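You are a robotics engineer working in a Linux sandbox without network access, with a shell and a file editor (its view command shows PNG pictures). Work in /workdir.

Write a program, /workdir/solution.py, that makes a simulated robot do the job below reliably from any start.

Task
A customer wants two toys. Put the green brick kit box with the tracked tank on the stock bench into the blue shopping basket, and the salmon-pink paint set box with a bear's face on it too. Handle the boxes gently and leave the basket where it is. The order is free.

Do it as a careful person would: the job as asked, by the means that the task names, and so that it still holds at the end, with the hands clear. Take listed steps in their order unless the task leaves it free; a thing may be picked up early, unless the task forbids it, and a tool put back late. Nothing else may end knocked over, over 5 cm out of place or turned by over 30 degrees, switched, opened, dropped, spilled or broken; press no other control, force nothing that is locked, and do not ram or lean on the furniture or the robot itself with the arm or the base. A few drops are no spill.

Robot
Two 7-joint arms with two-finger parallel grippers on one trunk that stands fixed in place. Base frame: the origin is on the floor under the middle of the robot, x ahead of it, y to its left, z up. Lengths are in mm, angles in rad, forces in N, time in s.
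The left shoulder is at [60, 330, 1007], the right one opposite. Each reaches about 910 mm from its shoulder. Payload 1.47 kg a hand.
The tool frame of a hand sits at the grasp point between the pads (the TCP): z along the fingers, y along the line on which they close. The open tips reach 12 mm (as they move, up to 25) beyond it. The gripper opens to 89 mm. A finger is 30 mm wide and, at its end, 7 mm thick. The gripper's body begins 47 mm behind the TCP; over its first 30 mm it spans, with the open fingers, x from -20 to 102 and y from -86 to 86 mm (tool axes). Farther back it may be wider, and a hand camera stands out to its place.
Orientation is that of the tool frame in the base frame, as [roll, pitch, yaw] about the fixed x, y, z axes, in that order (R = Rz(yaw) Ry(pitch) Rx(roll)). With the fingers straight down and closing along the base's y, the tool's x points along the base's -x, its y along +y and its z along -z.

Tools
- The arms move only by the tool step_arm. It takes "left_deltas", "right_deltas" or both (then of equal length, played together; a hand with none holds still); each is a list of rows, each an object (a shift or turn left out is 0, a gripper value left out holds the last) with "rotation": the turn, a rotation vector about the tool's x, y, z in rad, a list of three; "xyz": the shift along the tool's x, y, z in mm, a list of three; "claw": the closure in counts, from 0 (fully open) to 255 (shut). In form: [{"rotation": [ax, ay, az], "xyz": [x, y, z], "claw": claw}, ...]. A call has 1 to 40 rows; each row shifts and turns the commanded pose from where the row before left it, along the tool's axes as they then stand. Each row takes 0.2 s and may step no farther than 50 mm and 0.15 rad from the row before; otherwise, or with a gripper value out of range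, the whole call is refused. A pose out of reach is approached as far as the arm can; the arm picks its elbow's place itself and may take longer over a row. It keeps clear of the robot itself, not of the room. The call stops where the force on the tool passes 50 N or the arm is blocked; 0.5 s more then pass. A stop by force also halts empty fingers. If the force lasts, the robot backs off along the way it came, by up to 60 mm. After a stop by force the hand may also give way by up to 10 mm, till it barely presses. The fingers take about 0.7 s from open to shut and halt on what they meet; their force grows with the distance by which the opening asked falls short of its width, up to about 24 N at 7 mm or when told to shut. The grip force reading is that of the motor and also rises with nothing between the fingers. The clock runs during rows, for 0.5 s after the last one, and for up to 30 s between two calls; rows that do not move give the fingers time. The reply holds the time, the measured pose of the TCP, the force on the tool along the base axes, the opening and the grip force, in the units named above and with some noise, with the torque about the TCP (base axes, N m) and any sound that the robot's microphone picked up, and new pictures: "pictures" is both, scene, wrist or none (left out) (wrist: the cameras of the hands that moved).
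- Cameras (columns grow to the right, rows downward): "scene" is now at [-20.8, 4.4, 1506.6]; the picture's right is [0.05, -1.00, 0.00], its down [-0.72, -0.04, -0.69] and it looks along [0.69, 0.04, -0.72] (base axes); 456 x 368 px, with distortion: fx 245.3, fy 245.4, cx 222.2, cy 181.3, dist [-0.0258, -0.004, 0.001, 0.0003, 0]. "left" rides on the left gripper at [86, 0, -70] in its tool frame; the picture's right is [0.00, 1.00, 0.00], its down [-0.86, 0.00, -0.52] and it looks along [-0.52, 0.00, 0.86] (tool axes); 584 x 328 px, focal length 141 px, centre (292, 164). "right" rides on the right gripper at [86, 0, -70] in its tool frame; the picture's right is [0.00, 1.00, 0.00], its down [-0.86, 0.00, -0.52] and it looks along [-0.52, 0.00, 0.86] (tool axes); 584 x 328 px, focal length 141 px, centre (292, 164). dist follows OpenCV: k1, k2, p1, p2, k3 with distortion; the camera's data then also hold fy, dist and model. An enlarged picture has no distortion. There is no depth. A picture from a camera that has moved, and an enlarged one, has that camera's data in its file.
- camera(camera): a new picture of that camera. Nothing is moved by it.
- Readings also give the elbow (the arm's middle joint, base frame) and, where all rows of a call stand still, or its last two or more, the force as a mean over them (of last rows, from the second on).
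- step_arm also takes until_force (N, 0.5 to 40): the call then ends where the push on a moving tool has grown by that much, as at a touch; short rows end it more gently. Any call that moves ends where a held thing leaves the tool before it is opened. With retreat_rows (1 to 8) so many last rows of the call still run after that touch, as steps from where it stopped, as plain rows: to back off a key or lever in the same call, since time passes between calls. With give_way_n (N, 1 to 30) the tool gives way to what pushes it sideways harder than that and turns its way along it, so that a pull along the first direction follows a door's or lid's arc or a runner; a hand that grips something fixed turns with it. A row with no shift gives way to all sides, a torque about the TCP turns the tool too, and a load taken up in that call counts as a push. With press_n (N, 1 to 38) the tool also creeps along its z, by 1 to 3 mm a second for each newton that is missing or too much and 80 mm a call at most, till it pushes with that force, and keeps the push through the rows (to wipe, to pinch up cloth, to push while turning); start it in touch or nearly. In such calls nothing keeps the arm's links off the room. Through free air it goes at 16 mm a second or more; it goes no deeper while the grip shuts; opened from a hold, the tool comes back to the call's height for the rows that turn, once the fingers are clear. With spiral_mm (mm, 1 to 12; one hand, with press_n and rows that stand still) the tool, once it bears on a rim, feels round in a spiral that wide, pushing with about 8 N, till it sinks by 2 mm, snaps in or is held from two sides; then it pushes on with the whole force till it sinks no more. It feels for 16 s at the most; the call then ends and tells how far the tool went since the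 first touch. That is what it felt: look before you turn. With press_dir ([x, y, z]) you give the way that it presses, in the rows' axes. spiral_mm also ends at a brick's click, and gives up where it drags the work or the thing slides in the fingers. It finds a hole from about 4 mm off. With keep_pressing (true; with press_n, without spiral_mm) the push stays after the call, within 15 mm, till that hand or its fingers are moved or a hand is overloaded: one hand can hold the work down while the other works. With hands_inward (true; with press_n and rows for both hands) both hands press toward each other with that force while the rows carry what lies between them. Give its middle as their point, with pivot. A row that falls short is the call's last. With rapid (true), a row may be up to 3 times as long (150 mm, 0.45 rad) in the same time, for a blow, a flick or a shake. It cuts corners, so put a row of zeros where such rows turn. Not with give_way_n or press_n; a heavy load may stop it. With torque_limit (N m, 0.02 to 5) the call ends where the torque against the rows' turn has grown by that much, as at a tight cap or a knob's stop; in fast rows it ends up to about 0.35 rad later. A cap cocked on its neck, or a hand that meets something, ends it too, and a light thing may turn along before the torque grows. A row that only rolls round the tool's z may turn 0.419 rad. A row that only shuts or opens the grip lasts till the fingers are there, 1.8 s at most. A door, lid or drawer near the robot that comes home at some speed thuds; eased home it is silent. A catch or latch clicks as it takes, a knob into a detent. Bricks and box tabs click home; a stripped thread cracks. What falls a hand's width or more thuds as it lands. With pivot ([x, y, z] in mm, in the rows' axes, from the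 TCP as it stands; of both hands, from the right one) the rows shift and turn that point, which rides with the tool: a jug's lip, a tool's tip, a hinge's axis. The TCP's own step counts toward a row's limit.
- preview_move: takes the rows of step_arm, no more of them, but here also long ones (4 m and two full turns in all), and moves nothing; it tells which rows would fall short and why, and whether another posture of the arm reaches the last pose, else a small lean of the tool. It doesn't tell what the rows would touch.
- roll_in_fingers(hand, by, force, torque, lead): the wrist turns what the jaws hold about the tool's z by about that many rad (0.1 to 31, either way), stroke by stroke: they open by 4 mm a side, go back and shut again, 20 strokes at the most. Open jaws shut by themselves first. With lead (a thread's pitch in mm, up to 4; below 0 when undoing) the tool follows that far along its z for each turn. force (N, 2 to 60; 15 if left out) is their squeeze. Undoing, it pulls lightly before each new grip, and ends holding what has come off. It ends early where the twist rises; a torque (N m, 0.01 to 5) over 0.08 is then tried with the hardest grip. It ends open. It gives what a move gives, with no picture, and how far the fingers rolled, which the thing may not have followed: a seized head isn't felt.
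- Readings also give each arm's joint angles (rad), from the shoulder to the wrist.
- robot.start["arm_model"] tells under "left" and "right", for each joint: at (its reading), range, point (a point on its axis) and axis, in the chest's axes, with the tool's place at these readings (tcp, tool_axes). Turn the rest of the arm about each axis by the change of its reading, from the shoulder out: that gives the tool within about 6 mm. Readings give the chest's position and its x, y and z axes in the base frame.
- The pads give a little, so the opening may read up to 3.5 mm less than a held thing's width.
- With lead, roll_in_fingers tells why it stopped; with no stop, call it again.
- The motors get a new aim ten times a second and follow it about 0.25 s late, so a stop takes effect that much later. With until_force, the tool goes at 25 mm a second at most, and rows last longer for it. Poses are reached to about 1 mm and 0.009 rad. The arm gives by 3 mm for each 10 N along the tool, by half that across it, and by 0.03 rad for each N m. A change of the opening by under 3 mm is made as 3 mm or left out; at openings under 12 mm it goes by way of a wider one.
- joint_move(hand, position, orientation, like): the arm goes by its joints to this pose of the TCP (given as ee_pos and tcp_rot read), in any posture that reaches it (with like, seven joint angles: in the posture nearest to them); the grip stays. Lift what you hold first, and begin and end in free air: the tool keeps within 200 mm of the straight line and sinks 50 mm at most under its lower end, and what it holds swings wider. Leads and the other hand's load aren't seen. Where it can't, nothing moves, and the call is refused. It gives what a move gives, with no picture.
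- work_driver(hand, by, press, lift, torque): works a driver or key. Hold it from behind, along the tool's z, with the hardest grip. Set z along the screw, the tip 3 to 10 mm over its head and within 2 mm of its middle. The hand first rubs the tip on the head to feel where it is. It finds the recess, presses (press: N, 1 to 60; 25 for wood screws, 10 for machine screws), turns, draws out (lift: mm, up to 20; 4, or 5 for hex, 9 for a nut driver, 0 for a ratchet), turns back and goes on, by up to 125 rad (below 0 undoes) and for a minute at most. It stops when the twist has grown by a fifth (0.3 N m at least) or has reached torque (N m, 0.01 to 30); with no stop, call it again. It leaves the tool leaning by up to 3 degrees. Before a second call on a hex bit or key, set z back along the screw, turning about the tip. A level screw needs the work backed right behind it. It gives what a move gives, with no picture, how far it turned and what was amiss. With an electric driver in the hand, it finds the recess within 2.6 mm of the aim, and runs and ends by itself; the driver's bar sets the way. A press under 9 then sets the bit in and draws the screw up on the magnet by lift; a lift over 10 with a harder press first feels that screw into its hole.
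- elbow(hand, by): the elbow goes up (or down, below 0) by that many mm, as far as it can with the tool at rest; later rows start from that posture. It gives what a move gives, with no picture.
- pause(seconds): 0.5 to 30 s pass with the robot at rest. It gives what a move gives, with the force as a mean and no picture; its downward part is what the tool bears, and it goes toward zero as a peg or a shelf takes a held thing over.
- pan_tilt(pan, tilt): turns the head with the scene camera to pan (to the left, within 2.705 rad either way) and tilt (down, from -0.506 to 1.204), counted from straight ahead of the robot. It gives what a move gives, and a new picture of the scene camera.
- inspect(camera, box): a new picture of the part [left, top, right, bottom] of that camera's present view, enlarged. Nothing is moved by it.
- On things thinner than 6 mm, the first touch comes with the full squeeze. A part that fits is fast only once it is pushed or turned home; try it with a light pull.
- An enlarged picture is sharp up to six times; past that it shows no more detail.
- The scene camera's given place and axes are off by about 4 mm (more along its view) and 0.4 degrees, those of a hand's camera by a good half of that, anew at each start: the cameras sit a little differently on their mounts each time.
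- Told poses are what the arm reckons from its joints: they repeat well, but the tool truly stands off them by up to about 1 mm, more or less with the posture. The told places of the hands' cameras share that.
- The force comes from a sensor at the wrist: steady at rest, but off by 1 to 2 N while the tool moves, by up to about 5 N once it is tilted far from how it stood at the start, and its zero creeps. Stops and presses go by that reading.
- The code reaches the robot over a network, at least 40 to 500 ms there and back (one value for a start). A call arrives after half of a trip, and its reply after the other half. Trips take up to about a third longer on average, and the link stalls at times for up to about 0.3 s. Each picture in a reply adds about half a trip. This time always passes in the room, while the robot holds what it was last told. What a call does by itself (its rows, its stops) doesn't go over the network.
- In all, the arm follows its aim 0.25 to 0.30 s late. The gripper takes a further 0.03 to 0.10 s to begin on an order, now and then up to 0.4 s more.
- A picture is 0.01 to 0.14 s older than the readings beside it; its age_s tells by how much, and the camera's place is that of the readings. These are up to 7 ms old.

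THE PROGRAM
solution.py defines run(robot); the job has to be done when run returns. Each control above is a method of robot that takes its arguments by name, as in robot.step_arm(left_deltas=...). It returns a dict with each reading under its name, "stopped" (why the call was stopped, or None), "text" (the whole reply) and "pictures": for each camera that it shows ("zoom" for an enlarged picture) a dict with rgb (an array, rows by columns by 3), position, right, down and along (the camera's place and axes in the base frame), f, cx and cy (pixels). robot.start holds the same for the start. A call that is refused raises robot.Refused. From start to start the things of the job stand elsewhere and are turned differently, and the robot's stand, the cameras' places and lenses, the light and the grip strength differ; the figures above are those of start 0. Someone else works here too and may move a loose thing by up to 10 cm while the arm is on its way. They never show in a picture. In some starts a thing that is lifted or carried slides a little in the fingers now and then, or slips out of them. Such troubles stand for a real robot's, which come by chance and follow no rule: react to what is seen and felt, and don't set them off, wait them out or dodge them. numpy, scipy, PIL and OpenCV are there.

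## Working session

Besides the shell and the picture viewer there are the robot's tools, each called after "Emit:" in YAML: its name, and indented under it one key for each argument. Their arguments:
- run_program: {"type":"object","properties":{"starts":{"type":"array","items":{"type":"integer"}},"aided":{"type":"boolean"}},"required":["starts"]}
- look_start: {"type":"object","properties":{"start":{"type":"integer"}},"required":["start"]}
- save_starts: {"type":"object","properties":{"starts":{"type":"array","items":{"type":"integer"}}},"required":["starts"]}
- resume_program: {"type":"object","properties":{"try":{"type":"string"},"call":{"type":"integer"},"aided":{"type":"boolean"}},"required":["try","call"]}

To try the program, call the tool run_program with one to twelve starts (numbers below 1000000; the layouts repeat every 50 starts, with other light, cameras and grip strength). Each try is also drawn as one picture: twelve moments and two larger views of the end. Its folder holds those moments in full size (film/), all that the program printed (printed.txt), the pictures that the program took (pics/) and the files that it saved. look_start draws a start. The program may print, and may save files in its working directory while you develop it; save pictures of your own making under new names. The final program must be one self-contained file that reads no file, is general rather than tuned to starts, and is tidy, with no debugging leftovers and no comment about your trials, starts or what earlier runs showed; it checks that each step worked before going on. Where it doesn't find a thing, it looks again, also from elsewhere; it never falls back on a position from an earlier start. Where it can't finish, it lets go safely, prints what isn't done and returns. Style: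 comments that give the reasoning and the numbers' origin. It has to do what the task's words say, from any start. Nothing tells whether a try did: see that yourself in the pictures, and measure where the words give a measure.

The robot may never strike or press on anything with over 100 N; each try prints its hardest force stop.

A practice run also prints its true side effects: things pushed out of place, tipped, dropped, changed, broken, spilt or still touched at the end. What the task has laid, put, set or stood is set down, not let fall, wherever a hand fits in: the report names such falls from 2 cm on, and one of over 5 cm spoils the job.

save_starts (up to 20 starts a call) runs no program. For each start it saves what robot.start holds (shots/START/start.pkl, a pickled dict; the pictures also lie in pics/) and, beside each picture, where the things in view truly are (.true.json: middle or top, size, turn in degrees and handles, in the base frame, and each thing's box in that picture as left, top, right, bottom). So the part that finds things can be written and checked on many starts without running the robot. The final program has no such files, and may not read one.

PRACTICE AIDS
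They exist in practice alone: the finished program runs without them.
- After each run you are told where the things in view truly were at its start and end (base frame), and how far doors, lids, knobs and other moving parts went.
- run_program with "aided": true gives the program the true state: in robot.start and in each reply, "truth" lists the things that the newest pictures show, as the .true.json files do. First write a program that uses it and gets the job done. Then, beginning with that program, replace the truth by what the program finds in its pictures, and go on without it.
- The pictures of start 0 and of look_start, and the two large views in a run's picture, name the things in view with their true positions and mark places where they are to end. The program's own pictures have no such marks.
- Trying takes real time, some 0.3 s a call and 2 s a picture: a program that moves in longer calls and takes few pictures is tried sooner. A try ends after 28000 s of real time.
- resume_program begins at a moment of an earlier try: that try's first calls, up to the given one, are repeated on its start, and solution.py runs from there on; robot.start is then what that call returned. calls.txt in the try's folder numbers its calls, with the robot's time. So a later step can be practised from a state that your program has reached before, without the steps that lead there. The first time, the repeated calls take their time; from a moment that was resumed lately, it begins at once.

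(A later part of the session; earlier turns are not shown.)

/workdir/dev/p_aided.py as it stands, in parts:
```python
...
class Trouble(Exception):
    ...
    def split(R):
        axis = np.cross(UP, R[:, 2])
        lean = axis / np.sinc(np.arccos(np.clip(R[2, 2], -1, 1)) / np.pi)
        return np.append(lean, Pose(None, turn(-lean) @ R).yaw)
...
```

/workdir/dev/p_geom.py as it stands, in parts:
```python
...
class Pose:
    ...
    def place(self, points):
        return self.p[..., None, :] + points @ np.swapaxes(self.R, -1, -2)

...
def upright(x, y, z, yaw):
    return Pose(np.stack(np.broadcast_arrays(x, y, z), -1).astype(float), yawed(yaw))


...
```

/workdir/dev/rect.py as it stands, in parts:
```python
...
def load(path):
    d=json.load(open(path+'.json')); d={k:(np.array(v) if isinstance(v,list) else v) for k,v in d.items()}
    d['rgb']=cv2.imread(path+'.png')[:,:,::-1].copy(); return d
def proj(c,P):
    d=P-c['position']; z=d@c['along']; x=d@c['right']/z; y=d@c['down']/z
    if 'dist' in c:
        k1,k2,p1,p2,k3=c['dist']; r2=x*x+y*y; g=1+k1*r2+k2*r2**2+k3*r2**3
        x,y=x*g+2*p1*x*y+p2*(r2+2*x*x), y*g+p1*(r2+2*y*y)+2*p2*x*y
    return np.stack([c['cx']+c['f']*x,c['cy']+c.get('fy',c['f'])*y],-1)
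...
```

```bash
cd /workdir && cat dev/p_aided.py dev/rect.py dev/mont.py dev/t_plan.py dev/base.py
```

```text
import json
class Trouble(Exception):
    pass


def rows_through(start, path, step, swing):
    rows, at = [], start
    for goal in path:
        rotvec = Rotation.from_matrix(at.R.T @ goal.R).as_rotvec()
        count = int(max(np.linalg.norm(goal.p - at.p) / step, np.linalg.norm(rotvec) / swing)) + 1
        for k in range(count):
            axes = at.R @ turn(rotvec * k / count)
            rows.append({"xyz": ((goal.p - at.p) @ axes / count).tolist(), "rotation": (rotvec / count).tolist()})
        at = goal
    return rows


def crossing(size, start, goal, count=6):
    def split(R):
        axis = np.cross(UP, R[:, 2])
        lean = axis / np.sinc(np.arccos(np.clip(R[2, 2], -1, 1)) / np.pi)
        return np.append(lean, Pose(None, turn(-lean) @ R).yaw)
    share = np.linspace(0, 1, count + 1)[1:, None]
    angles = split(start.R) * (1 - share) + split(goal.R) * share
    return resting(size, start.p * (1 - share) + goal.p * share, CARRY_Z, turn(angles[:, :3]) @ yawed(angles[:, 3]))


class Job:
    def __init__(self, robot):
        self.robot, self.now = robot, robot.start
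        self.truth = {}
        self.log = []
        self.note(robot.start, 'start')

    def note(self, r, tag):
        for t in r.get('truth', []):
            self.truth[t['name']] = t
        if r.get('pictures'):
            self.log.append(dict(tag=tag, pictures=r['pictures'], truth=dict(self.truth), seen=[t['name'] for t in r.get('truth', [])],
                                 now={k: v for k, v in self.now.items() if k not in ('pictures', 'truth', 'arm_model')}))

    def tool(self, hand):
        return Pose(np.array(self.now[hand + "_ee_pos"], float), Rotation.from_euler("xyz", self.now[hand + "_tcp_rot"]).as_matrix())

    def show(self, hand, tag):
        r = self.now
        print(f"{r['clock']:6.1f} {tag:10s}", r[hand+'_ee_pos'], 'F', r[hand+'_wrist_force'], 'T', r[hand+'_ft_torque'], 'w', r[hand+'_grip_width'], r[hand+'_finger_force'], 'q', np.round(r[hand+'_joint angles'], 1).tolist(), r['stopped'] or '',
              [l for l in r['text'].split('\n') if 'sound' in l or 'short' in l])

    def move(self, hand, path, step=40., swing=.12, tag='', **options):
        rows = rows_through(self.tool(hand), path, step, swing)
        while rows:
            self.now = self.robot.step_arm(**{hand + "_deltas": rows[:40]}, **options)
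            rows = rows[40:]
            if self.now["stopped"]:
                break
        self.show(hand, tag)
        err = np.linalg.norm(self.tool(hand).p - path[-1].p)
        if err > 3 and not self.now['stopped']: print('   ERR', err)
        return self.now["stopped"]

    def fingers(self, hand, opening):
        self.now = self.robot.step_arm(**{hand + "_deltas": [{"claw": int(np.clip(255 * (1 - opening / 88.8), 0, 255))}]})
        self.show(hand, 'fingers')

    def look(self, camera, tag, box=None):
        r = self.robot.inspect(camera=camera, box=box) if box else self.robot.camera(camera=camera)
        self.note(r, tag)
        print('       ', tag, [(t['name'][:5], t['centre'], t['yaw'], t['tilt']) for t in r['truth'] if 'kit' in t['name'] or 'shopping' in t['name']])

    def box(self, toy):
        t = self.truth['brick kit box' if toy is BRICK_KIT else 'craft kit box']
        if t['tilt'] > 5: return None
        return Box(toy, np.array(toy.size), upright(*t['centre'][:2], t['centre'][2] - toy.size[2] / 2, np.radians(t['yaw'])))

    def basket(self):
        t = self.truth['shopping basket']
        return Basket(upright(*t['centre'][:2], FLOOR_Z, np.radians(t['yaw'])))

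    def park_pose(self, hand):
        return Pose(np.array([330., np.sign(SHOULDER[hand][1]) * 520, 1270.]), pointing(0., .4))

    def deliver(self, toy, hand, nxt):
        box, basket = self.box(toy), self.basket()
        if box is None: raise Trouble('lying')
        other = self.box(PAINT_SET if toy is BRICK_KIT else BRICK_KIT)
        others = [other] if other else []
        places = places_of(box, picks_of(box, hand, [basket] + others), basket, others)
        if not places: raise Trouble('no plan')
        costs = np.array([p.cost for p in places])
        if nxt:
            later = places_of(other, picks_of(other, 'left', [basket]), basket, [])
            costs, _ = leaving_room(places, box, later, other)
        place = places[costs.argmin()]
        pick = place.pick
        print('PLAN', toy.name, round(place.cost, 1), 'tilt', np.degrees(np.arccos(-pick.hold.R[2, 2])).round(), pick.hold.p.round(), 'askew', wrap(2 * (pick.pose.yaw - box.pose.yaw)).round(2) / 2, np.degrees(LEANS[[pick.lean, place.lean]]).round().tolist(), (basket.pose.inverse() @ place.pose).p.round())
        grip = pick.pose @ pick.hold
        self.move(hand, [backed_off(grip, 170.), backed_off(grip, 110.)], tag='hover')
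        self.look(hand, 'hover ' + toy.colour)
        self.look('scene', 'hover ' + toy.colour)
        if np.linalg.norm(self.box(toy).pose.p - box.pose.p) > 4: raise Trouble('moved at hover')
        if pick.cost < 7: self.fingers(hand, box.size[1] + PICK_GAP)
        self.move(hand, [backed_off(grip, 65.)], tag='low')
        self.look(hand, 'low ' + toy.colour)
        if np.linalg.norm(self.box(toy).pose.p - box.pose.p) > 4: raise Trouble('moved at low')
        stop = self.move(hand, [grip], until_force=4, tag='grip')
        self.look(hand, 'astride ' + toy.colour)
        if stop or np.linalg.norm(self.box(toy).pose.p - box.pose.p) > 4: raise Trouble('moved at grip')
        self.fingers(hand, 0)
        self.look(hand, 'shut ' + toy.colour)
        up = column(box.size, stacked([pick.pose]), LEANS[[pick.lean]], hand)[0, 0]
        down = column(box.size, stacked([place.pose]), LEANS[[place.lean]], hand)[0, 0]
        over = crossing(box.size, up[-1], down[-1])
        path = list(up[1:] @ pick.hold) + list(over @ pick.hold) + list(down[-2::-1] @ pick.hold)
        print(self.robot.preview_move(**{hand + '_deltas': rows_through(self.tool(hand), path, 1000, 1)})['text'])
        if self.move(hand, [grip.shifted(15 * UP)], step=8., tag='lift'): raise Trouble('lift')
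        if self.move(hand, list(up[1:] @ pick.hold), step=25., tag='up'): raise Trouble('up')
        self.look(hand, 'up ' + toy.colour)
        if self.move(hand, list(over @ pick.hold), step=30., swing=.08, tag='over'): raise Trouble('over')
        self.look(hand, 'over ' + toy.colour)
        self.look('scene', 'over ' + toy.colour)
        if self.now[hand + '_grip_width'] < 40: raise Trouble('lost')
        path = list(down[-2::-1] @ pick.hold)
        stop = self.move(hand, path + [path[-1].shifted(-8 * UP)], until_force=5, tag='down')
        print('   height left', self.tool(hand).p[2] - path[-1].p[2])
        if self.now[hand + '_grip_width'] < 40: raise Trouble('lost down')
        self.look(hand, 'down ' + toy.colour)
        self.fingers(hand, box.size[1] + RELEASE_GAP)
        at = self.tool(hand)
        self.move(hand, [backed_off(at, 60.)], step=15., tag='off')
        self.move(hand, [backed_off(at, 170.)], tag='off')
        self.look(hand, 'off ' + toy.colour)

    def run(self):
        for hand in SHOULDER:
            goal = self.park_pose(hand)
            self.now = self.robot.joint_move(hand=hand, position=goal.p.tolist(), orientation=Rotation.from_matrix(goal.R).as_euler("xyz").tolist(), like=[-.6, -.6, 0, 1.9, 0, 1.4, -.6])
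            self.show(hand, 'park')
        self.now = self.robot.pan_tilt(pan=0., tilt=.75)
        self.note(self.now, 'survey')
        self.look('scene', 'survey zoom', [114, 92, 342, 276])
        for toy, hand in ((BRICK_KIT, 'right'), (PAINT_SET, 'left')):
            for attempt in range(5):
                done = False
                try:
                    self.deliver(toy, hand, toy is BRICK_KIT)
                    done = True
                except Trouble as e:
                    print('TROUBLE', e)
                    if str(e) in ('lying', 'no plan'): break
                    self.now = self.robot.pause(seconds=1); self.show(hand, 'after')
                    self.look(hand, 'trouble ' + toy.colour)
                    self.fingers(hand, 89)
                    self.move(hand, [backed_off(self.tool(hand), 100.)], tag='away')
                self.fingers(hand, 89)
                self.move(hand, [self.park_pose(hand)], tag='park')
                self.look('scene', 'after ' + toy.colour)
                if done or np.linalg.norm((np.array(self.truth['brick kit box' if toy is BRICK_KIT else 'craft kit box']['centre']) - self.basket().pose.p)[:2]) < 150: break


def run(robot):
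    import pickle
    job = Job(robot)
    try:
        job.run()
    finally:
        pickle.dump(job.log, open('log.pkl', 'wb'))
import numpy as np, json, cv2
def load(path):
    d=json.load(open(path+'.json')); d={k:(np.array(v) if isinstance(v,list) else v) for k,v in d.items()}
    d['rgb']=cv2.imread(path+'.png')[:,:,::-1].copy(); return d
def proj(c,P):
    d=P-c['position']; z=d@c['along']; x=d@c['right']/z; y=d@c['down']/z
    if 'dist' in c:
        k1,k2,p1,p2,k3=c['dist']; r2=x*x+y*y; g=1+k1*r2+k2*r2**2+k3*r2**3
        x,y=x*g+2*p1*x*y+p2*(r2+2*x*x), y*g+p1*(r2+2*y*y)+2*p2*x*y
    return np.stack([c['cx']+c['f']*x,c['cy']+c.get('fy',c['f'])*y],-1)
def rect(c,cx,cy,yaw,z,L=280,W=200,s=2):
    u,v=np.meshgrid(np.arange(-L*s,L*s)/s,np.arange(-W*s,W*s)/s)
    P=np.stack([cx+u*np.cos(yaw)-v*np.sin(yaw),cy+u*np.sin(yaw)+v*np.cos(yaw),0*u+z],-1)
    p=proj(c,P).astype(np.float32)-0.5
    im=cv2.remap(c['rgb'],p[...,0],p[...,1],cv2.INTER_CUBIC)
    for k in range(-L//50*50,L,50): cv2.line(im,((k+L)*s,0),((k+L)*s,2*W*s),(255,255,255),1); cv2.putText(im,str(k),((k+L)*s,12),0,.4,(255,255,255))
    for k in range(-W//50*50,W,50): cv2.line(im,(0,(k+W)*s),(2*L*s,(k+W)*s),(255,255,255),1); cv2.putText(im,str(k),(0,(k+W)*s),0,.4,(255,255,255))
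    return im
import sys
from PIL import Image, ImageDraw
def mont(files,out,cols=3,scale=1.0,labels=True):
    ims=[Image.open(f).convert('RGB') for f in files]
    ims=[i.resize((int(i.width*scale),int(i.height*scale)),Image.LANCZOS) for i in ims]
    W=max(i.width for i in ims);H=max(i.height for i in ims)
    m=Image.new('RGB',(W*cols,H*((len(ims)+cols-1)//cols)))
    for k,(i,f) in enumerate(zip(ims,files)):
        m.paste(i,((k%cols)*W,(k//cols)*H))
        if labels: ImageDraw.Draw(m).text(((k%cols)*W+3,(k//cols)*H+3),'/'.join(f.split('/')[-3::2]),fill=(255,255,0))
    m.save(out)
if __name__=='__main__':
    mont(sys.argv[4:],sys.argv[1],int(sys.argv[2]),float(sys.argv[3]))
import sys, json, time
exec(open('dev/p_geom.py').read()+open('dev/p_plan.py').read())
def layout(i):
    t={x['name']:x for x in json.load(open(f'shots/{i}/pics/000_scene.true.json'))['things']}
    mk=lambda toy,n: Box(toy,np.array(toy.size),upright(*t[n]['centre'][:2],BENCH_Z,np.radians(t[n]['yaw'])))
    b=t['shopping basket']
    return mk(BRICK_KIT,'brick kit box'),mk(PAINT_SET,'craft kit box'),Basket(upright(*b['centre'][:2],FLOOR_Z,np.radians(b['yaw'])))
def desc(p,basket,box):
    l=basket.pose.inverse()@p.spot
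    top=column(box.size,stacked([p.spot]),LEANS[[p.spot_lean]],p.hand)[0,0]@p.hold
    sp=np.linalg.norm(wrist_place(top,p.hand)-SHOULDER[p.hand],axis=-1)
    return f"{p.hand[0]} c{p.cost:5.1f} tilt {np.degrees(np.arccos(-p.hold.R[2,2])):2.0f} off {-p.hold.p[0]:2.0f} pl {np.degrees(LEANS[p.pick_lean]).round()} spot {l.p[:2].round()} {np.degrees(l.yaw):4.0f} sl {np.degrees(LEANS[p.spot_lean]).round()} span {sp[0]:.0f} {sp.max():.0f}"
if __name__=='__main__':
  for i in map(int,sys.argv[1:]) if sys.argv[1:] else range(20):
    a,b,k=layout(i); t0=time.time()
    pa=plans_for(a,'right',k,[b]); t1=time.time(); pb=plans_for(b,'left',k,[]); t2=time.time()
    if not pa or not pb: print(i,'NONE',len(pa),len(pb)); continue
    c,j=leaving_room(pa,a,pb,b); m=c.argmin()
    print(i,len(pa),len(pb),f'{t1-t0:.1f} {t2-t1:.1f} {time.time()-t2:.1f}s tot {c[m]:.1f}\n    ',desc(pa[m],k,a),'\n    ',desc(pb[j[m]],k,b))
import numpy as np, cv2, pickle
from scipy.spatial.transform import Rotation as Rot

def pose_of(r, hand):
    return np.array(r[hand+'_ee_pos'], float), Rot.from_euler('xyz', r[hand+'_tcp_rot']).as_matrix()

def rows_to(p0, R0, p1, R1, step=40., turn=0.12, n=None):
    rv = Rot.from_matrix(R0.T @ R1).as_rotvec()
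    if n is None:
        n = max(1, int(np.ceil(max(np.linalg.norm(p1-p0)/step, np.linalg.norm(rv)/turn))))
    rows=[]; R=R0
    for i in range(n):
        rows.append({'xyz': (R.T@(p1-p0)/n).tolist(), 'rotation': (rv/n).tolist()})
        R = R @ Rot.from_rotvec(rv/n).as_matrix()
    return rows

def tool(yaw, tilt):
    # camera side (tool x) toward yaw, fingers leaning toward yaw by tilt
    u=np.array([np.cos(yaw),np.sin(yaw),0]); up=np.array([0,0,1.])
    z=np.sin(tilt)*u-np.cos(tilt)*up; x=np.cos(tilt)*u+np.sin(tilt)*up
    return np.column_stack([x,np.cross(z,x),z])

class B:
    def __init__(s, robot):
        s.robot=robot; s.r=robot.start
    def go(s, hand, p, R=None, step=40., turn=0.12, **kw):
        p0,R0=pose_of(s.r,hand)
        rows=rows_to(p0,R0,np.array(p,float),R0 if R is None else R,step,turn)
        while rows:
            s.r=s.robot.step_arm(**{hand+'_deltas':rows[:40]},**kw); rows=rows[40:]
            if s.r['stopped']: print('STOP',s.r['stopped']); break
        return s.r
    def claw(s,hand,c,n=1):
        s.r=s.robot.step_arm(**{hand+'_deltas':[{'claw':c}]*n}); return s.r
    def show(s,hand,tag=''):
        r=s.r
        print(tag, 't',r['clock'],'p',r[hand+'_ee_pos'],'F',r[hand+'_wrist_force'],'T',r[hand+'_ft_torque'],'w',r[hand+'_grip_width'],'ff',r[hand+'_finger_force'],'q',r[hand+'_joint angles'])
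```

```bash
cd /workdir && cat > dev/logs.py <<'EOF'
import pickle, glob, numpy as np, cv2, os
def logs(pattern='runs/*/log.pkl'):
    for f in sorted(glob.glob(pattern)):
        yield f.split('/')[-2], pickle.load(open(f,'rb'))
def sheet(ims, out, cols=3, scale=1., labels=None):
    ims=[cv2.resize(np.ascontiguousarray(i),None,fx=scale,fy=scale,interpolation=cv2.INTER_CUBIC if scale>1 else cv2.INTER_AREA) for i in ims]
    W=max(i.shape[1] for i in ims);H=max(i.shape[0] for i in ims)
    m=np.zeros((H*((len(ims)+cols-1)//cols),W*cols,3),np.uint8)
    for k,i in enumerate(ims):
        if i.ndim==2: i=np.dstack([i]*3)
        y,x=(k//cols)*H,(k%cols)*W
        m[y:y+i.shape[0],x:x+i.shape[1]]=i
        if labels: cv2.putText(m,labels[k],(x+3,y+12),0,.42,(255,255,0),1,cv2.LINE_AA)
    cv2.imwrite(out,m[:,:,::-1])
EOF
python3 - <<'EOF'
import sys; sys.path.insert(0,'dev')
from logs import *
ims=[];lab=[]
for n,L in logs():
    print(n,len(L))
    for e in L:
        if e['tag']=='survey':
            ims.append(e['pictures']['scene']['rgb']);lab.append(n)
sheet(ims[:12],'pics/v1.png',4,1.,lab)
n,L=next(logs('runs/007_start2/log.pkl'))
for e in L: print(e['tag'],list(e['pictures']),e['seen'])
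print({k:(v if k!='rgb' else v.shape) for k,v in L[1]['pictures']['scene'].items()})
print(L[1]['truth'])
EOF
```

```text
005_start0 25
005_start7 35
007_start10 25
007_start11 60
007_start12 25
007_start13 25
007_start14 25
007_start2 25
007_start3 25
007_start4 25
007_start5 25
007_start6 25
007_start8 25
007_start9 31
start ['scene', 'right', 'left'] ['brick kit box', 'shopping basket', 'craft kit box', 'left basket handle']
survey ['scene'] ['brick kit box', 'shopping basket', 'craft kit box']
survey zoom ['zoom'] ['brick kit box', 'shopping basket', 'craft kit box']
hover green ['right'] ['brick kit box', 'shopping basket', 'craft kit box', 'right basket handle', 'bouncy ball pack', 'blow pipe toy', 'left basket handle', 'sticky hand toy']
hover green ['scene'] ['brick kit box', 'shopping basket', 'craft kit box', 'right basket handle', 'bouncy ball pack', 'blow pipe toy', 'left basket handle', 'sticky hand toy']
low green ['right'] ['brick kit box', 'shopping basket', 'craft kit box', 'bouncy ball pack', 'right basket handle', 'blow pipe toy', 'left basket handle', 'sticky hand toy']
astride green ['right'] ['brick kit box', 'shopping basket', 'craft kit box', 'bouncy ball pack', 'blow pipe toy', 'right basket handle', 'sticky hand toy', 'left basket handle']
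shut green ['right'] ['brick kit box', 'shopping basket', 'craft kit box', 'bouncy ball pack', 'blow pipe toy', 'right basket handle', 'sticky hand toy', 'left basket handle']
up green ['right'] ['brick kit box', 'shopping basket', 'craft kit box', 'right basket handle', 'left basket handle']
over green ['right'] ['brick kit box', 'shopping basket', 'craft kit box', 'left basket handle', 'right basket handle']
over green ['scene'] ['brick kit box', 'shopping basket', 'craft kit box', 'left basket handle', 'right basket handle']
down green ['right'] ['brick kit box', 'shopping basket', 'craft kit box', 'right basket handle', 'left basket handle', 'top bench drawer unit drawer']
off green ['right'] ['brick kit box', 'shopping basket', 'craft kit box', 'left basket handle', 'right basket handle']
after green ['scene'] ['brick kit box', 'shopping basket', 'craft kit box']
hover salmon ['left'] ['brick kit box', 'shopping basket', 'craft kit box', 'left basket handle', 'right basket handle', 'top bench drawer unit drawer']
hover salmon ['scene'] ['brick kit box', 'shopping basket', 'craft kit box', 'left basket handle', 'right basket handle', 'top bench drawer unit drawer']
low salmon ['left'] ['brick kit box', 'shopping basket', 'craft kit box', 'left basket handle', 'right basket handle', 'top bench drawer unit drawer']
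astride salmon ['left'] ['brick kit box', 'shopping basket', 'craft kit box', 'left basket handle', 'top bench drawer unit drawer', 'right basket handle', 'second bench drawer unit drawer']
shut salmon ['left'] ['brick kit box', 'shopping basket', 'craft kit box', 'left basket handle', 'top bench drawer unit drawer', 'right basket handle', 'second bench drawer unit drawer']
up salmon ['left'] ['brick kit box', 'shopping basket', 'craft kit box', 'left basket handle', 'right basket handle']
over salmon ['left'] ['brick kit box', 'shopping basket', 'craft kit box', 'left basket handle', 'right basket handle']
over salmon ['scene'] ['brick kit box', 'shopping basket', 'craft kit box', 'left basket handle', 'right basket handle']
down salmon ['left'] ['brick kit box', 'shopping basket', 'craft kit box', 'left basket handle', 'right basket handle', 'top bench drawer unit drawer']
off salmon ['left'] ['brick kit box', 'shopping basket', 'craft kit box', 'left basket handle', 'right basket handle']
after salmon ['scene'] ['brick kit box', 'shopping basket', 'craft kit box']
{'position': array([-1.830e+01, -1.000e-01,  1.511e+03]), 'right': array([-5.e-04, -1.e+00,  0.e+00]), 'down': array([-6.829e-01,  4.000e-04, -7.305e-01]), 'along': array([ 7.305e-01, -4.000e-04, -6.829e-01]), 'f': 231.7, 'cx': 222.2, 'cy': 181.3, 'fy': 231.8, 'dist': array([-0.0258, -0.004 ,  0.001 ,  0.0003,  0.    ]), 'model': 'radial', 'age_s': 0.12, 'rgb': (368, 456, 3)}
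{'brick kit box': {'name': 'brick kit box', 'centre': [729.0, -336.0, 900.0], 'size': [280.0, 60.0, 200.0], 'yaw': -150.0, 'tilt': 0, 'foot_top_z': [800.0, 1000.0]}, 'shopping basket': {'name': 'shopping basket', 'centre': [650.0, -50.0, 908.0], 'size': [506.0, 310.0, 216.0], 'yaw': 0.0, 'tilt': 0, 'foot_top_z': [800.0, 1016.0], 'handles': [[433.0, -50.0, 1009.0], [867.0, -50.0, 1009.0], [650.0, -197.0, 1009.0]]}, 'craft kit box': {'name': 'craft kit box', 'centre': [629.0, 210.0, 905.0], 'size': [160.0, 53.0, 210.0], 'yaw': 104.0, 'tilt': 0, 'foot_top_z': [800.0, 1010.0]}, 'left basket handle': {'name': 'left basket handle', 'centre': [484.0, -50.0, 1021.0], 'handles': [[431.0, -50.0, 1021.0]], 'moves': 'turns', 'axis': [0.0, 1.0, 0.0], 'pivot': [620.0, -50.0, 1021.0], 'now': -0.0, 'shut_open': [0.0, 97.0]}}
```

View /workdir/pics/v1.png

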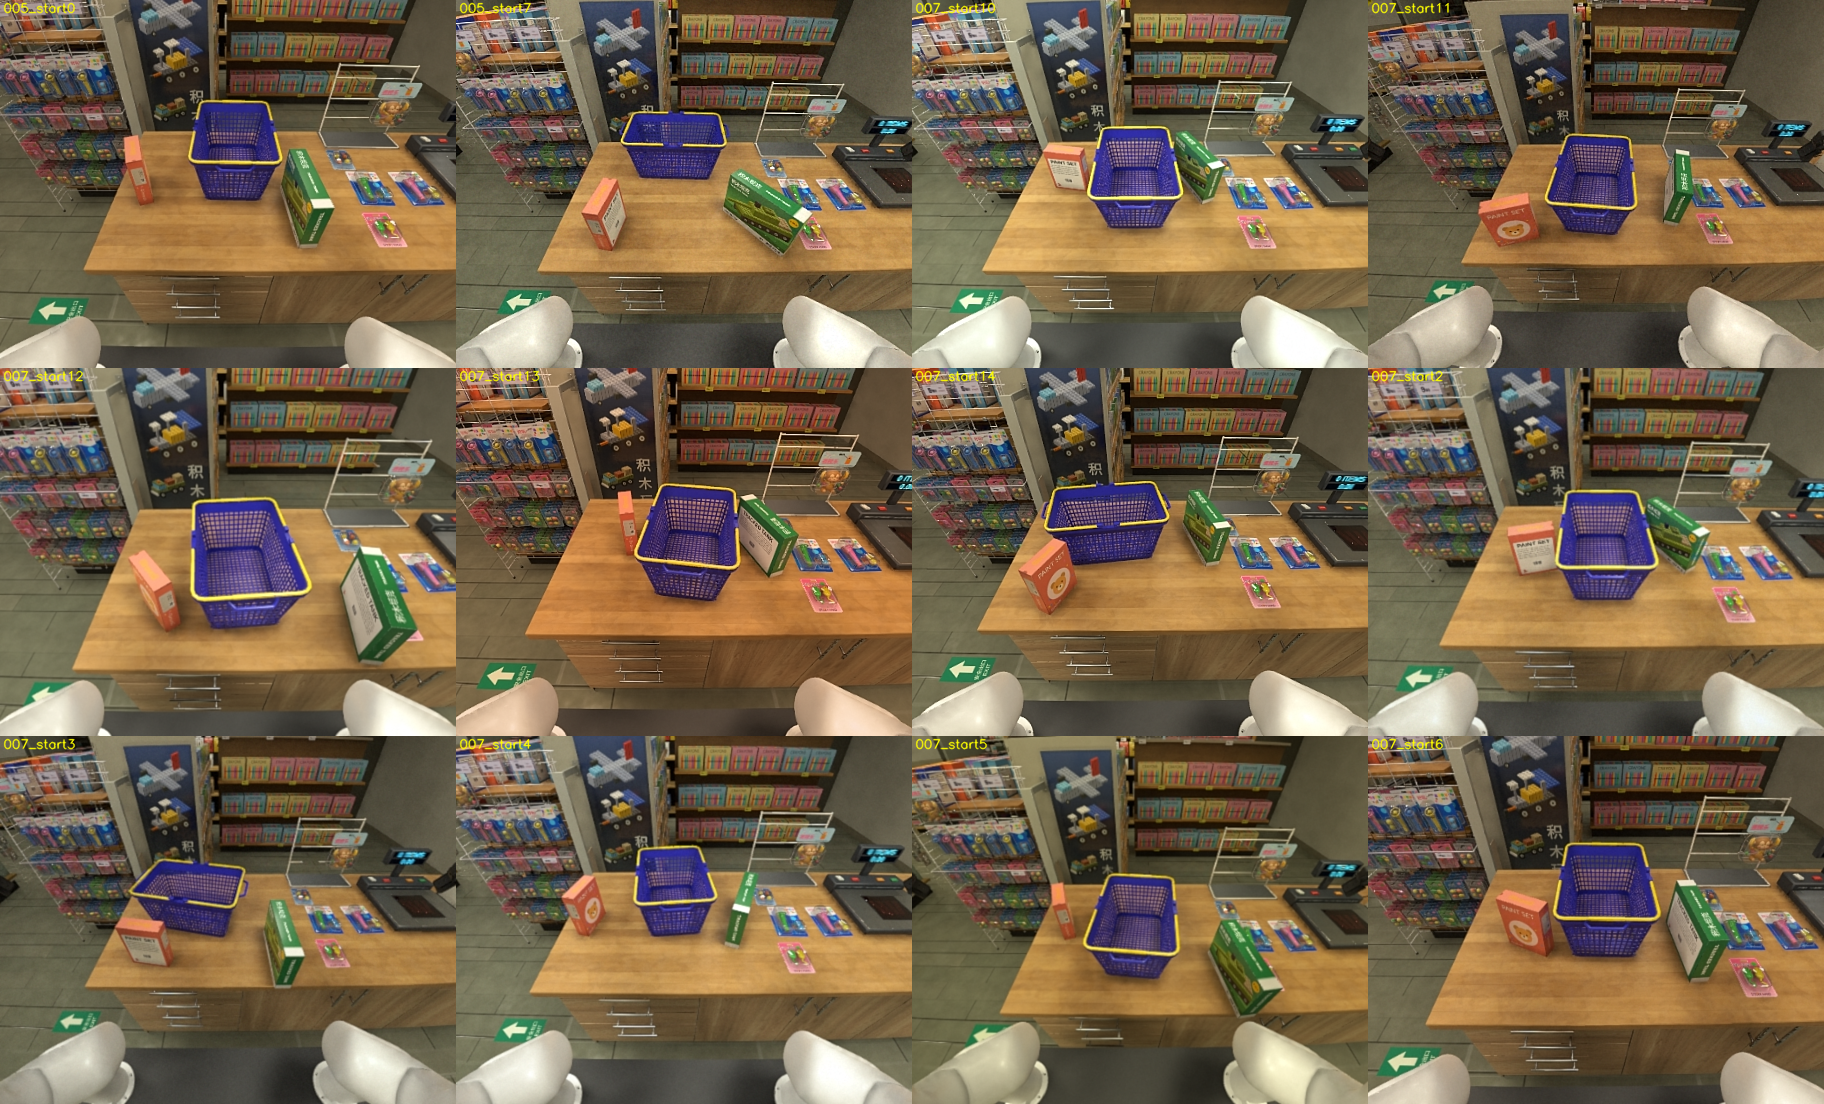

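```bash
cd /workdir && python3 - <<'EOF'
import sys; sys.path.insert(0,'dev')
from logs import *
for s,out in (('007_start2','v1'),('007_start13','v2')):
    n,L=next(logs(f'runs/{s}/log.pkl'))
    ims=[];lab=[]
    for e in L[2:]:
        for c,p in e['pictures'].items():
            if c in('left','right') and not e['tag'].startswith('astr'):
                ims.append(p['rgb']);lab.append(e['tag'])
    sheet(ims,f'pics/{out}.png',3,1.,lab)
EOF
```

```text
(no output)
```

View /workdir/pics/v1.png

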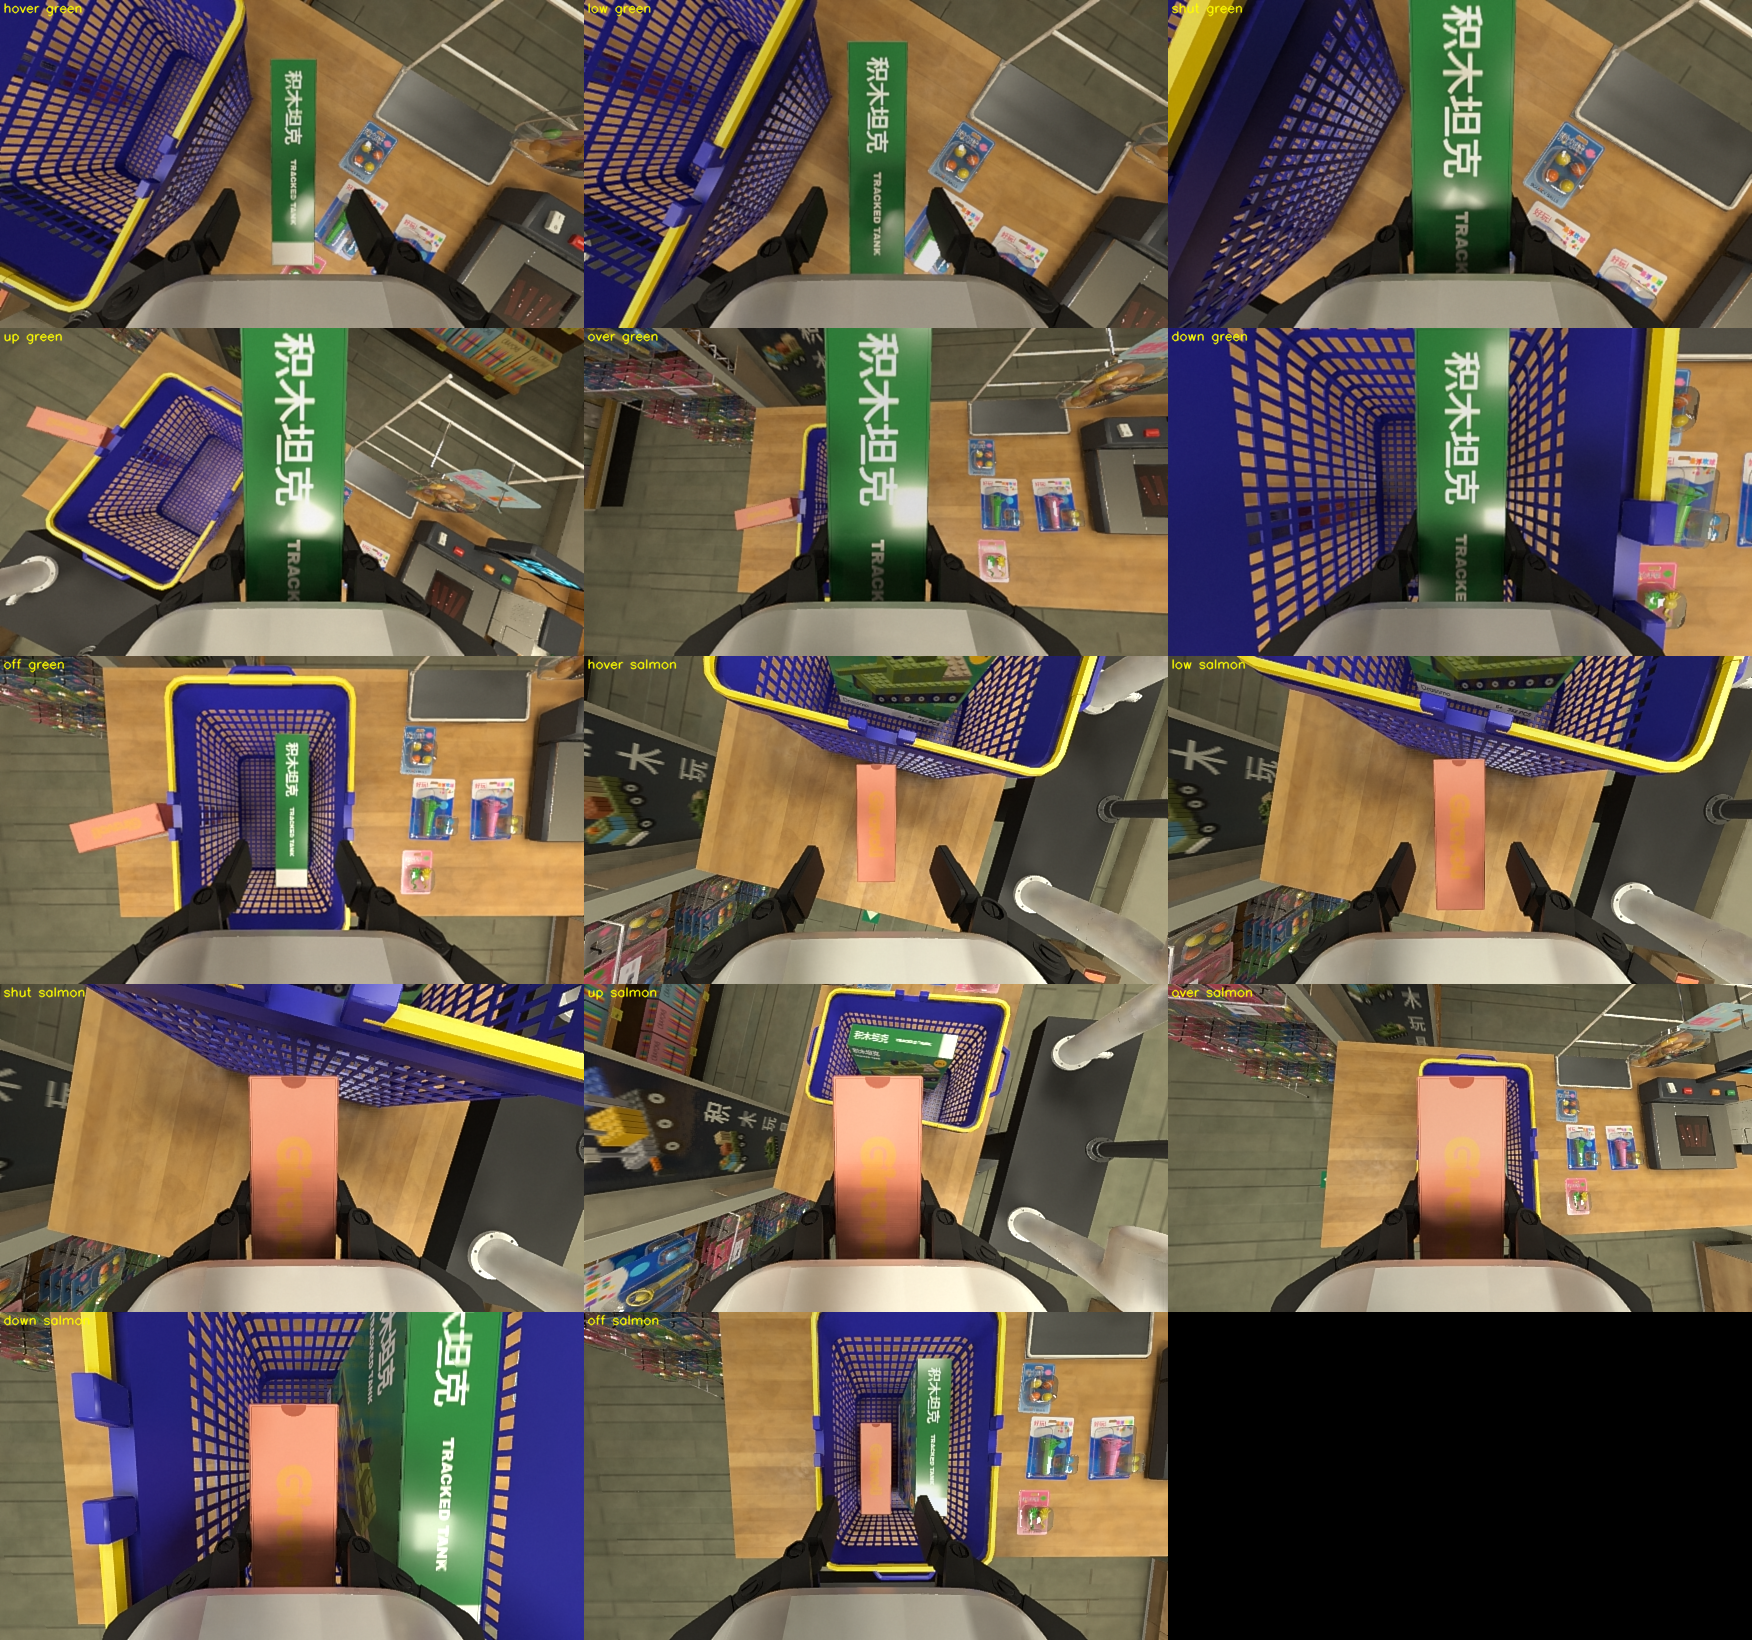

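```bash
cd /workdir && cat > dev/colstat.py <<'EOF'
import sys; sys.path.insert(0,'dev')
from logs import *
from rect import proj
exec(open('dev/p_geom.py').read())
def samp(c,P):
    z=(P-c['position'])@c['along']; p=proj(c,P); h,w=c['rgb'].shape[:2]
    ok=(z>10)&(p[:,0]>0)&(p[:,0]<w-1)&(p[:,1]>0)&(p[:,1]<h-1)
    return c['rgb'][p[ok,1].astype(int),p[ok,0].astype(int)].astype(float)
def uv(x):
    l=np.log(x+4); return np.stack([l[...,0]-l[...,1],l[...,2]-l[...,1],x.mean(-1)],-1)
rng=np.random.default_rng(0)
for n,L in logs():
    for e in L:
        if e['tag'] not in('survey zoom','hover green','hover salmon','off salmon'): continue
        for cam,c in e['pictures'].items():
            if cam=='scene': continue
            T=e['truth']; out=''
            P=np.c_[rng.uniform(300,900,2000),rng.uniform(-600,450,2000),np.full(2000,800)]
            s=uv(samp(c,P)); s=s[(s[:,0]>.1)&(s[:,1]<-.2)&(s[:,0]<.6)]
            w=np.median(s,0); out+=' wood %5.2f %5.2f %3.0f'%tuple(w)
            for nm in('brick kit box','craft kit box'):
                t=T[nm]; pose=upright(*t['centre'],np.radians(t['yaw']))
                P=pose.place(np.c_[rng.uniform(-.45,.45,(500,2)),np.full(500,.5)]*t['size'])
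                s=samp(c,P)
                out+='  '+nm[:5]+(' %5.2f %5.2f %3.0f'%tuple(np.median(uv(s),0)-[w[0],w[1],0]) if len(s)>300 else ' '*16)
            t=T['shopping basket']; pose=upright(*t['centre'][:2],1024,np.radians(t['yaw']))
            P=pose.place(np.r_[np.c_[rng.uniform(60,190,200)*rng.choice([-1,1],200),147*rng.choice([-1,1],200),np.zeros(200)],np.c_[218*rng.choice([-1,1],100),rng.uniform(-110,110,100),np.zeros(100)]])
            s=uv(samp(c,P)); s=s[s[:,1]<-.5]
            if len(s): out+='  yel %5.2f %5.2f %3.0f'%tuple(np.median(s,0)-[w[0],w[1],0])
            if cam!='zoom': out+='  body %5.2f %5.2f %3.0f'%tuple(np.median(uv(c['rgb'][300:,200:380].reshape(-1,3).astype(float)),0))
            print(f'{n[9:]:3s}{cam:6s}{e["tag"][:7]:8s}',out)
EOF
python3 dev/colstat.py
```

```text
0  zoom  survey    wood  0.32 -0.59 120  brick -0.78  0.09 105  craft  0.17  0.30 169  yel -0.19 -0.63 166
0  right hover g   wood  0.28 -0.54 118  brick -0.91 -0.08  77  craft                  yel -0.17 -0.52 162  body  0.06 -0.13 160
0  left  hover s   wood  0.33 -0.52 128  brick                  craft  0.18  0.20 166  yel -0.17 -1.11 166  body  0.09 -0.14 172
0  left  off sal   wood  0.31 -0.53 141  brick -0.72  0.01 101  craft  0.18  0.21 171  yel -0.13 -1.03 154  body  0.09 -0.15 162
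7  zoom  survey    wood  0.28 -0.55 134  brick -0.93 -0.02 101  craft  0.14  0.28 180  yel -0.19 -0.51 148
7  right hover g   wood  0.30 -0.52 140  brick -0.98 -0.13  88  craft  0.10  0.21 179  yel -0.23 -0.18 186  body  0.04 -0.10 238
7  left  hover s   wood  0.31 -0.56 138  brick                  craft  0.14  0.28 174  body  0.07 -0.11 210
7  left  hover s   wood  0.31 -0.56 156  brick                  craft  0.03  0.27 185  body  0.06 -0.11 235
7  left  hover s   wood  0.32 -0.56 132  brick                  craft  0.18  0.28 170  body  0.07 -0.11 204
10 zoom  survey    wood  0.25 -0.55 146  brick -0.92 -0.02 108  craft  0.08  0.31 192  yel -0.24 -0.27 202
10 right hover g   wood  0.26 -0.49 136  brick -0.91 -0.14  93  craft                  yel -0.24 -0.57 194  body  0.04 -0.13 186
10 left  hover s   wood  0.24 -0.49 145  brick                  craft  0.14  0.23 171  yel -0.18 -0.36 180  body  0.00 -0.12 200
10 left  off sal   wood  0.24 -0.50 153  brick -0.47  0.20  99  craft  0.13  0.26 186  yel -0.15 -1.13 159  body  0.02 -0.12 169
11 zoom  survey    wood  0.32 -0.57 114  brick -1.12 -0.11  78  craft  0.19  0.26 163  yel -0.19 -0.63 170
11 right hover g   wood  0.26 -0.50 115  brick -0.83 -0.04  83  craft                  yel -0.10 -0.28 142  body  0.04 -0.13 126
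11 right hover g   wood  0.26 -0.51 111  brick -0.85 -0.05  79  craft                  yel -0.10 -0.33 135  body  0.04 -0.13 122
11 right hover g   wood  0.26 -0.49 108  brick -0.78 -0.03  80  craft                  yel -0.14 -0.32 150  body  0.03 -0.13 116
11 right hover g   wood  0.26 -0.50 119  brick -0.83 -0.05  84  craft                  yel -0.14 -0.31 165  body  0.03 -0.13 124
11 left  hover s   wood  0.32 -0.54 116  brick                  craft  0.19  0.25 146  yel -0.19 -0.89 173  body  0.07 -0.10 152
11 left  hover s   wood  0.32 -0.53 130  brick                  craft  0.19  0.24 161  yel -0.27 -0.97 182  body  0.07 -0.10 167
11 left  hover s   wood  0.32 -0.53 125  brick                  craft  0.19  0.25 155  yel -0.22 -1.00 178  body  0.07 -0.09 161
12 zoom  survey    wood  0.28 -0.54 132  brick                  craft  0.10  0.30 186  yel -0.23 -0.55 190
12 right hover g   wood  0.27 -0.54 127  brick -0.80 -0.01 103  craft                  yel -0.25 -0.83 188  body  0.09 -0.15 130
12 left  hover s   wood  0.23 -0.45 135  brick -1.10 -0.21  95  craft  0.18  0.21 179  yel -0.15 -0.92 172  body  0.00 -0.09 173
12 left  off sal   wood  0.22 -0.47 141  brick -0.65  0.08 112  craft  0.17  0.25 178  yel -0.14 -0.79 167  body  0.01 -0.10 147
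13 zoom  survey    wood  0.41 -0.66 126  brick -1.02 -0.08  82  craft  0.14  0.32 166  yel -0.25 -0.23 178
13 right hover g   wood  0.28 -0.49 116  brick -1.05 -0.18  76  craft                  yel -0.22 -0.20 194  body  0.05 -0.12 152
13 left  hover s   wood  0.31 -0.44 142  brick -0.67  0.01 109  craft  0.18  0.16 164  yel -0.16 -1.03 163  body  0.06 -0.11 170
13 left  off sal   wood  0.28 -0.49 143  brick -0.70  0.01  99  craft  0.16  0.24 171  yel -0.15 -0.69 152  body  0.07 -0.12 160
14 zoom  survey    wood  0.30 -0.58 126  brick -0.97 -0.06  87  craft  0.19  0.28 169  yel -0.18 -0.65 165
14 right hover g   wood  0.29 -0.52 136  brick -1.06 -0.14  94  craft                  yel -0.27 -1.00 183  body  0.03 -0.11 240
14 left  hover s   wood  0.31 -0.56 135  brick                  craft  0.21  0.25 169  yel -0.17 -0.67  54  body  0.07 -0.13 169
14 left  off sal   wood  0.29 -0.50 133  brick -0.55  0.08 100  craft  0.07  0.15 150  yel -0.13 -0.42 161  body  0.07 -0.13 170
2  zoom  survey    wood  0.27 -0.55 134  brick -0.94 -0.03  94  craft  0.10  0.31 180  yel -0.24 -0.36 191
2  right hover g   wood  0.29 -0.50 108  brick -1.00 -0.17  70  craft                  yel -0.23 -0.50 168  body  0.06 -0.12 148
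2  left  hover s   wood  0.28 -0.49 139  brick                  craft  0.17  0.21 165  yel -0.25 -0.45 194  body  0.03 -0.11 219
2  left  off sal   wood  0.26 -0.51 138  brick -0.67  0.08  99  craft  0.13  0.27 167  yel -0.17 -0.89 158  body  0.03 -0.12 157
3  zoom  survey    wood  0.28 -0.53 112  brick -0.57  0.18 126  craft  0.21  0.25 157  yel -0.16 -0.52 149
3  right hover g   wood  0.31 -0.53 125  brick -0.91 -0.07  86  craft                  yel -0.19 -0.56 179  body  0.07 -0.12 171
3  left  hover s   wood  0.29 -0.50 138  brick -0.98 -0.12  93  craft  0.16  0.20 173  yel -0.29 -0.63 196  body  0.04 -0.13 197
3  left  off sal   wood  0.27 -0.50 126  brick -0.46  0.02  98  craft  0.40  0.17 109  yel -0.13 -0.58 153  body  0.05 -0.12 163
4  zoom  survey    wood  0.27 -0.54 132  brick -0.85  0.02 107  craft  0.13  0.31 185  yel -0.19 -0.53 179
4  right hover g   wood  0.26 -0.47 124  brick -0.85 -0.06  90  craft                  yel -0.16 -0.56 136  body  0.03 -0.10 162
4  left  hover s   wood  0.24 -0.44 143  brick -1.07 -0.20  92  craft  0.20  0.20 172  yel -0.24 -0.47 203  body  0.00 -0.07 193
4  left  off sal   wood  0.23 -0.45 158  brick -0.66  0.04 108  craft  0.13  0.23 189  yel -0.14 -1.09 165  body  0.01 -0.07 196
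5  zoom  survey    wood  0.29 -0.64 116  brick -1.15 -0.14  77  craft  0.22  0.25 161  yel -0.18 -0.51 179
5  right hover g   wood  0.26 -0.52 109  brick -0.87 -0.04  80  craft                  yel -0.06 -0.41 102  body  0.05 -0.16 111
5  left  hover s   wood  0.32 -0.54 104  brick                  craft  0.21  0.21 151  yel -0.15 -1.85 150  body  0.06 -0.16 146
5  left  off sal   wood  0.30 -0.57 127  brick -0.46  0.23  97  craft  0.22  0.23 160  yel -0.13 -1.11 130  body  0.08 -0.17 133
6  zoom  survey    wood  0.32 -0.57 119  brick -1.02 -0.07  82  craft  0.18  0.28 166  yel -0.19 -0.67 153
6  right hover g   wood  0.32 -0.55 114  brick -0.90 -0.09  76  craft                  yel -0.15 -1.02 161  body  0.10 -0.16 137
6  left  hover s   wood  0.30 -0.48 123  brick -0.23  0.33  98  craft  0.22  0.20 150  yel -0.14 -1.12 138  body  0.06 -0.11 154
6  left  off sal   wood  0.28 -0.50 123  brick -0.76 -0.01  87  craft  0.22  0.22 149  yel -0.12 -0.94 111  body  0.08 -0.11 105
8  zoom  survey    wood  0.33 -0.55 129  brick -1.04 -0.06  94  craft                  yel -0.26 -0.89 179
8  right hover g   wood  0.34 -0.53 113  brick -0.92 -0.08  74  craft                  yel -0.16 -1.45 157  body  0.10 -0.12 148
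8  left  hover s   wood  0.33 -0.50 121  brick                  craft  0.23  0.21 150  yel -0.32 -0.19 210  body  0.07 -0.11 161
8  left  off sal   wood  0.31 -0.50 132  brick -0.69  0.05  93  craft  0.23  0.22 163  yel -0.14 -1.19 156  body  0.08 -0.11 151
9  zoom  survey    wood  0.25 -0.53 152  brick -0.92 -0.02 108  craft  0.04  0.27 193  yel -0.22 -0.56 172
9  right hover g   wood  0.27 -0.46 104  brick -0.93 -0.13  74  craft                  yel -0.17 -0.51 162  body  0.04 -0.10 136
9  right hover g   wood  0.26 -0.45 126  brick -0.97 -0.15  82  craft                  yel -0.17 -0.44 180  body  0.04 -0.10 157
9  left  hover s   wood  0.34 -0.49 122  brick                  craft  0.23  0.17 139  yel -0.18 -0.71 161  body  0.10 -0.13 145
```

```bash
cd /workdir && cat > dev/col.py <<'EOF'
import sys; sys.path.insert(0,'dev')
from logs import *
WOOD=np.array([.28,-.52])
def ramp(x,a,b): return np.clip((x-a)/(b-a),0,1)
def colours(rgb):
    rgb=cv2.GaussianBlur(rgb.astype(np.float32),(0,0),.6)
    log=np.log(rgb+4)
    uv=np.stack([log[...,0]-log[...,1],log[...,2]-log[...,1]],-1)
    bright=rgb.mean(-1)
    wood=WOOD
    for r in (.2,.12,.08):
        near=(np.linalg.norm(uv-wood,axis=-1)<r)&(bright>70)
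        if near.mean()>.04: wood=np.median(uv[near],0)
    u,v=np.moveaxis(uv-wood+WOOD,-1,0)
    lit=ramp(rgb.max(-1),20,35)
    c=dict(
      green=ramp(-u,.08,.22)*ramp(-v,.08,.22)*lit,
      salmon=ramp(u+v,-.1,.04)*ramp(u,.18,.28)*ramp(-v,.02,.12)*lit,
      yellow=ramp(-u-v,.38,.58)*ramp(u,-.1,-.02)*ramp(-u,-.3,-.22)*ramp(bright,50,90),
      blue=ramp(v,.1,.4)*ramp(u,-.3,-.15),
      wood=ramp(-np.hypot(u-WOOD[0],(v-WOOD[1])/1.3),-.17,-.09)*lit,
      white=ramp(-np.hypot(u-.04,(v+.1)/1.3),-.14,-.08)*ramp(bright/np.median(bright[near]),.85,1.1))
    return c
def paint(c):
    pal=dict(green=(0,255,0),salmon=(255,0,0),yellow=(255,255,0),blue=(0,0,255),wood=(110,70,30),white=(255,255,255))
    return np.clip(sum(c[k][...,None]*np.array(pal[k]) for k in pal),0,255).astype(np.uint8)
if __name__=='__main__':
    ims=[];lab=[]
    tag,out=sys.argv[1:3]
    for n,L in logs():
        for e in L:
            if e['tag']==tag:
                ims.append(paint(colours(next(iter(e['pictures'].values()))['rgb'])));lab.append(n); break
    sheet(ims[:12],out,4 if 'survey' in tag else 3,1.,lab)
EOF
python3 dev/col.py survey pics/v1.png; python3 dev/col.py 'off salmon' pics/v2.png
```

```text
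(no output)
```

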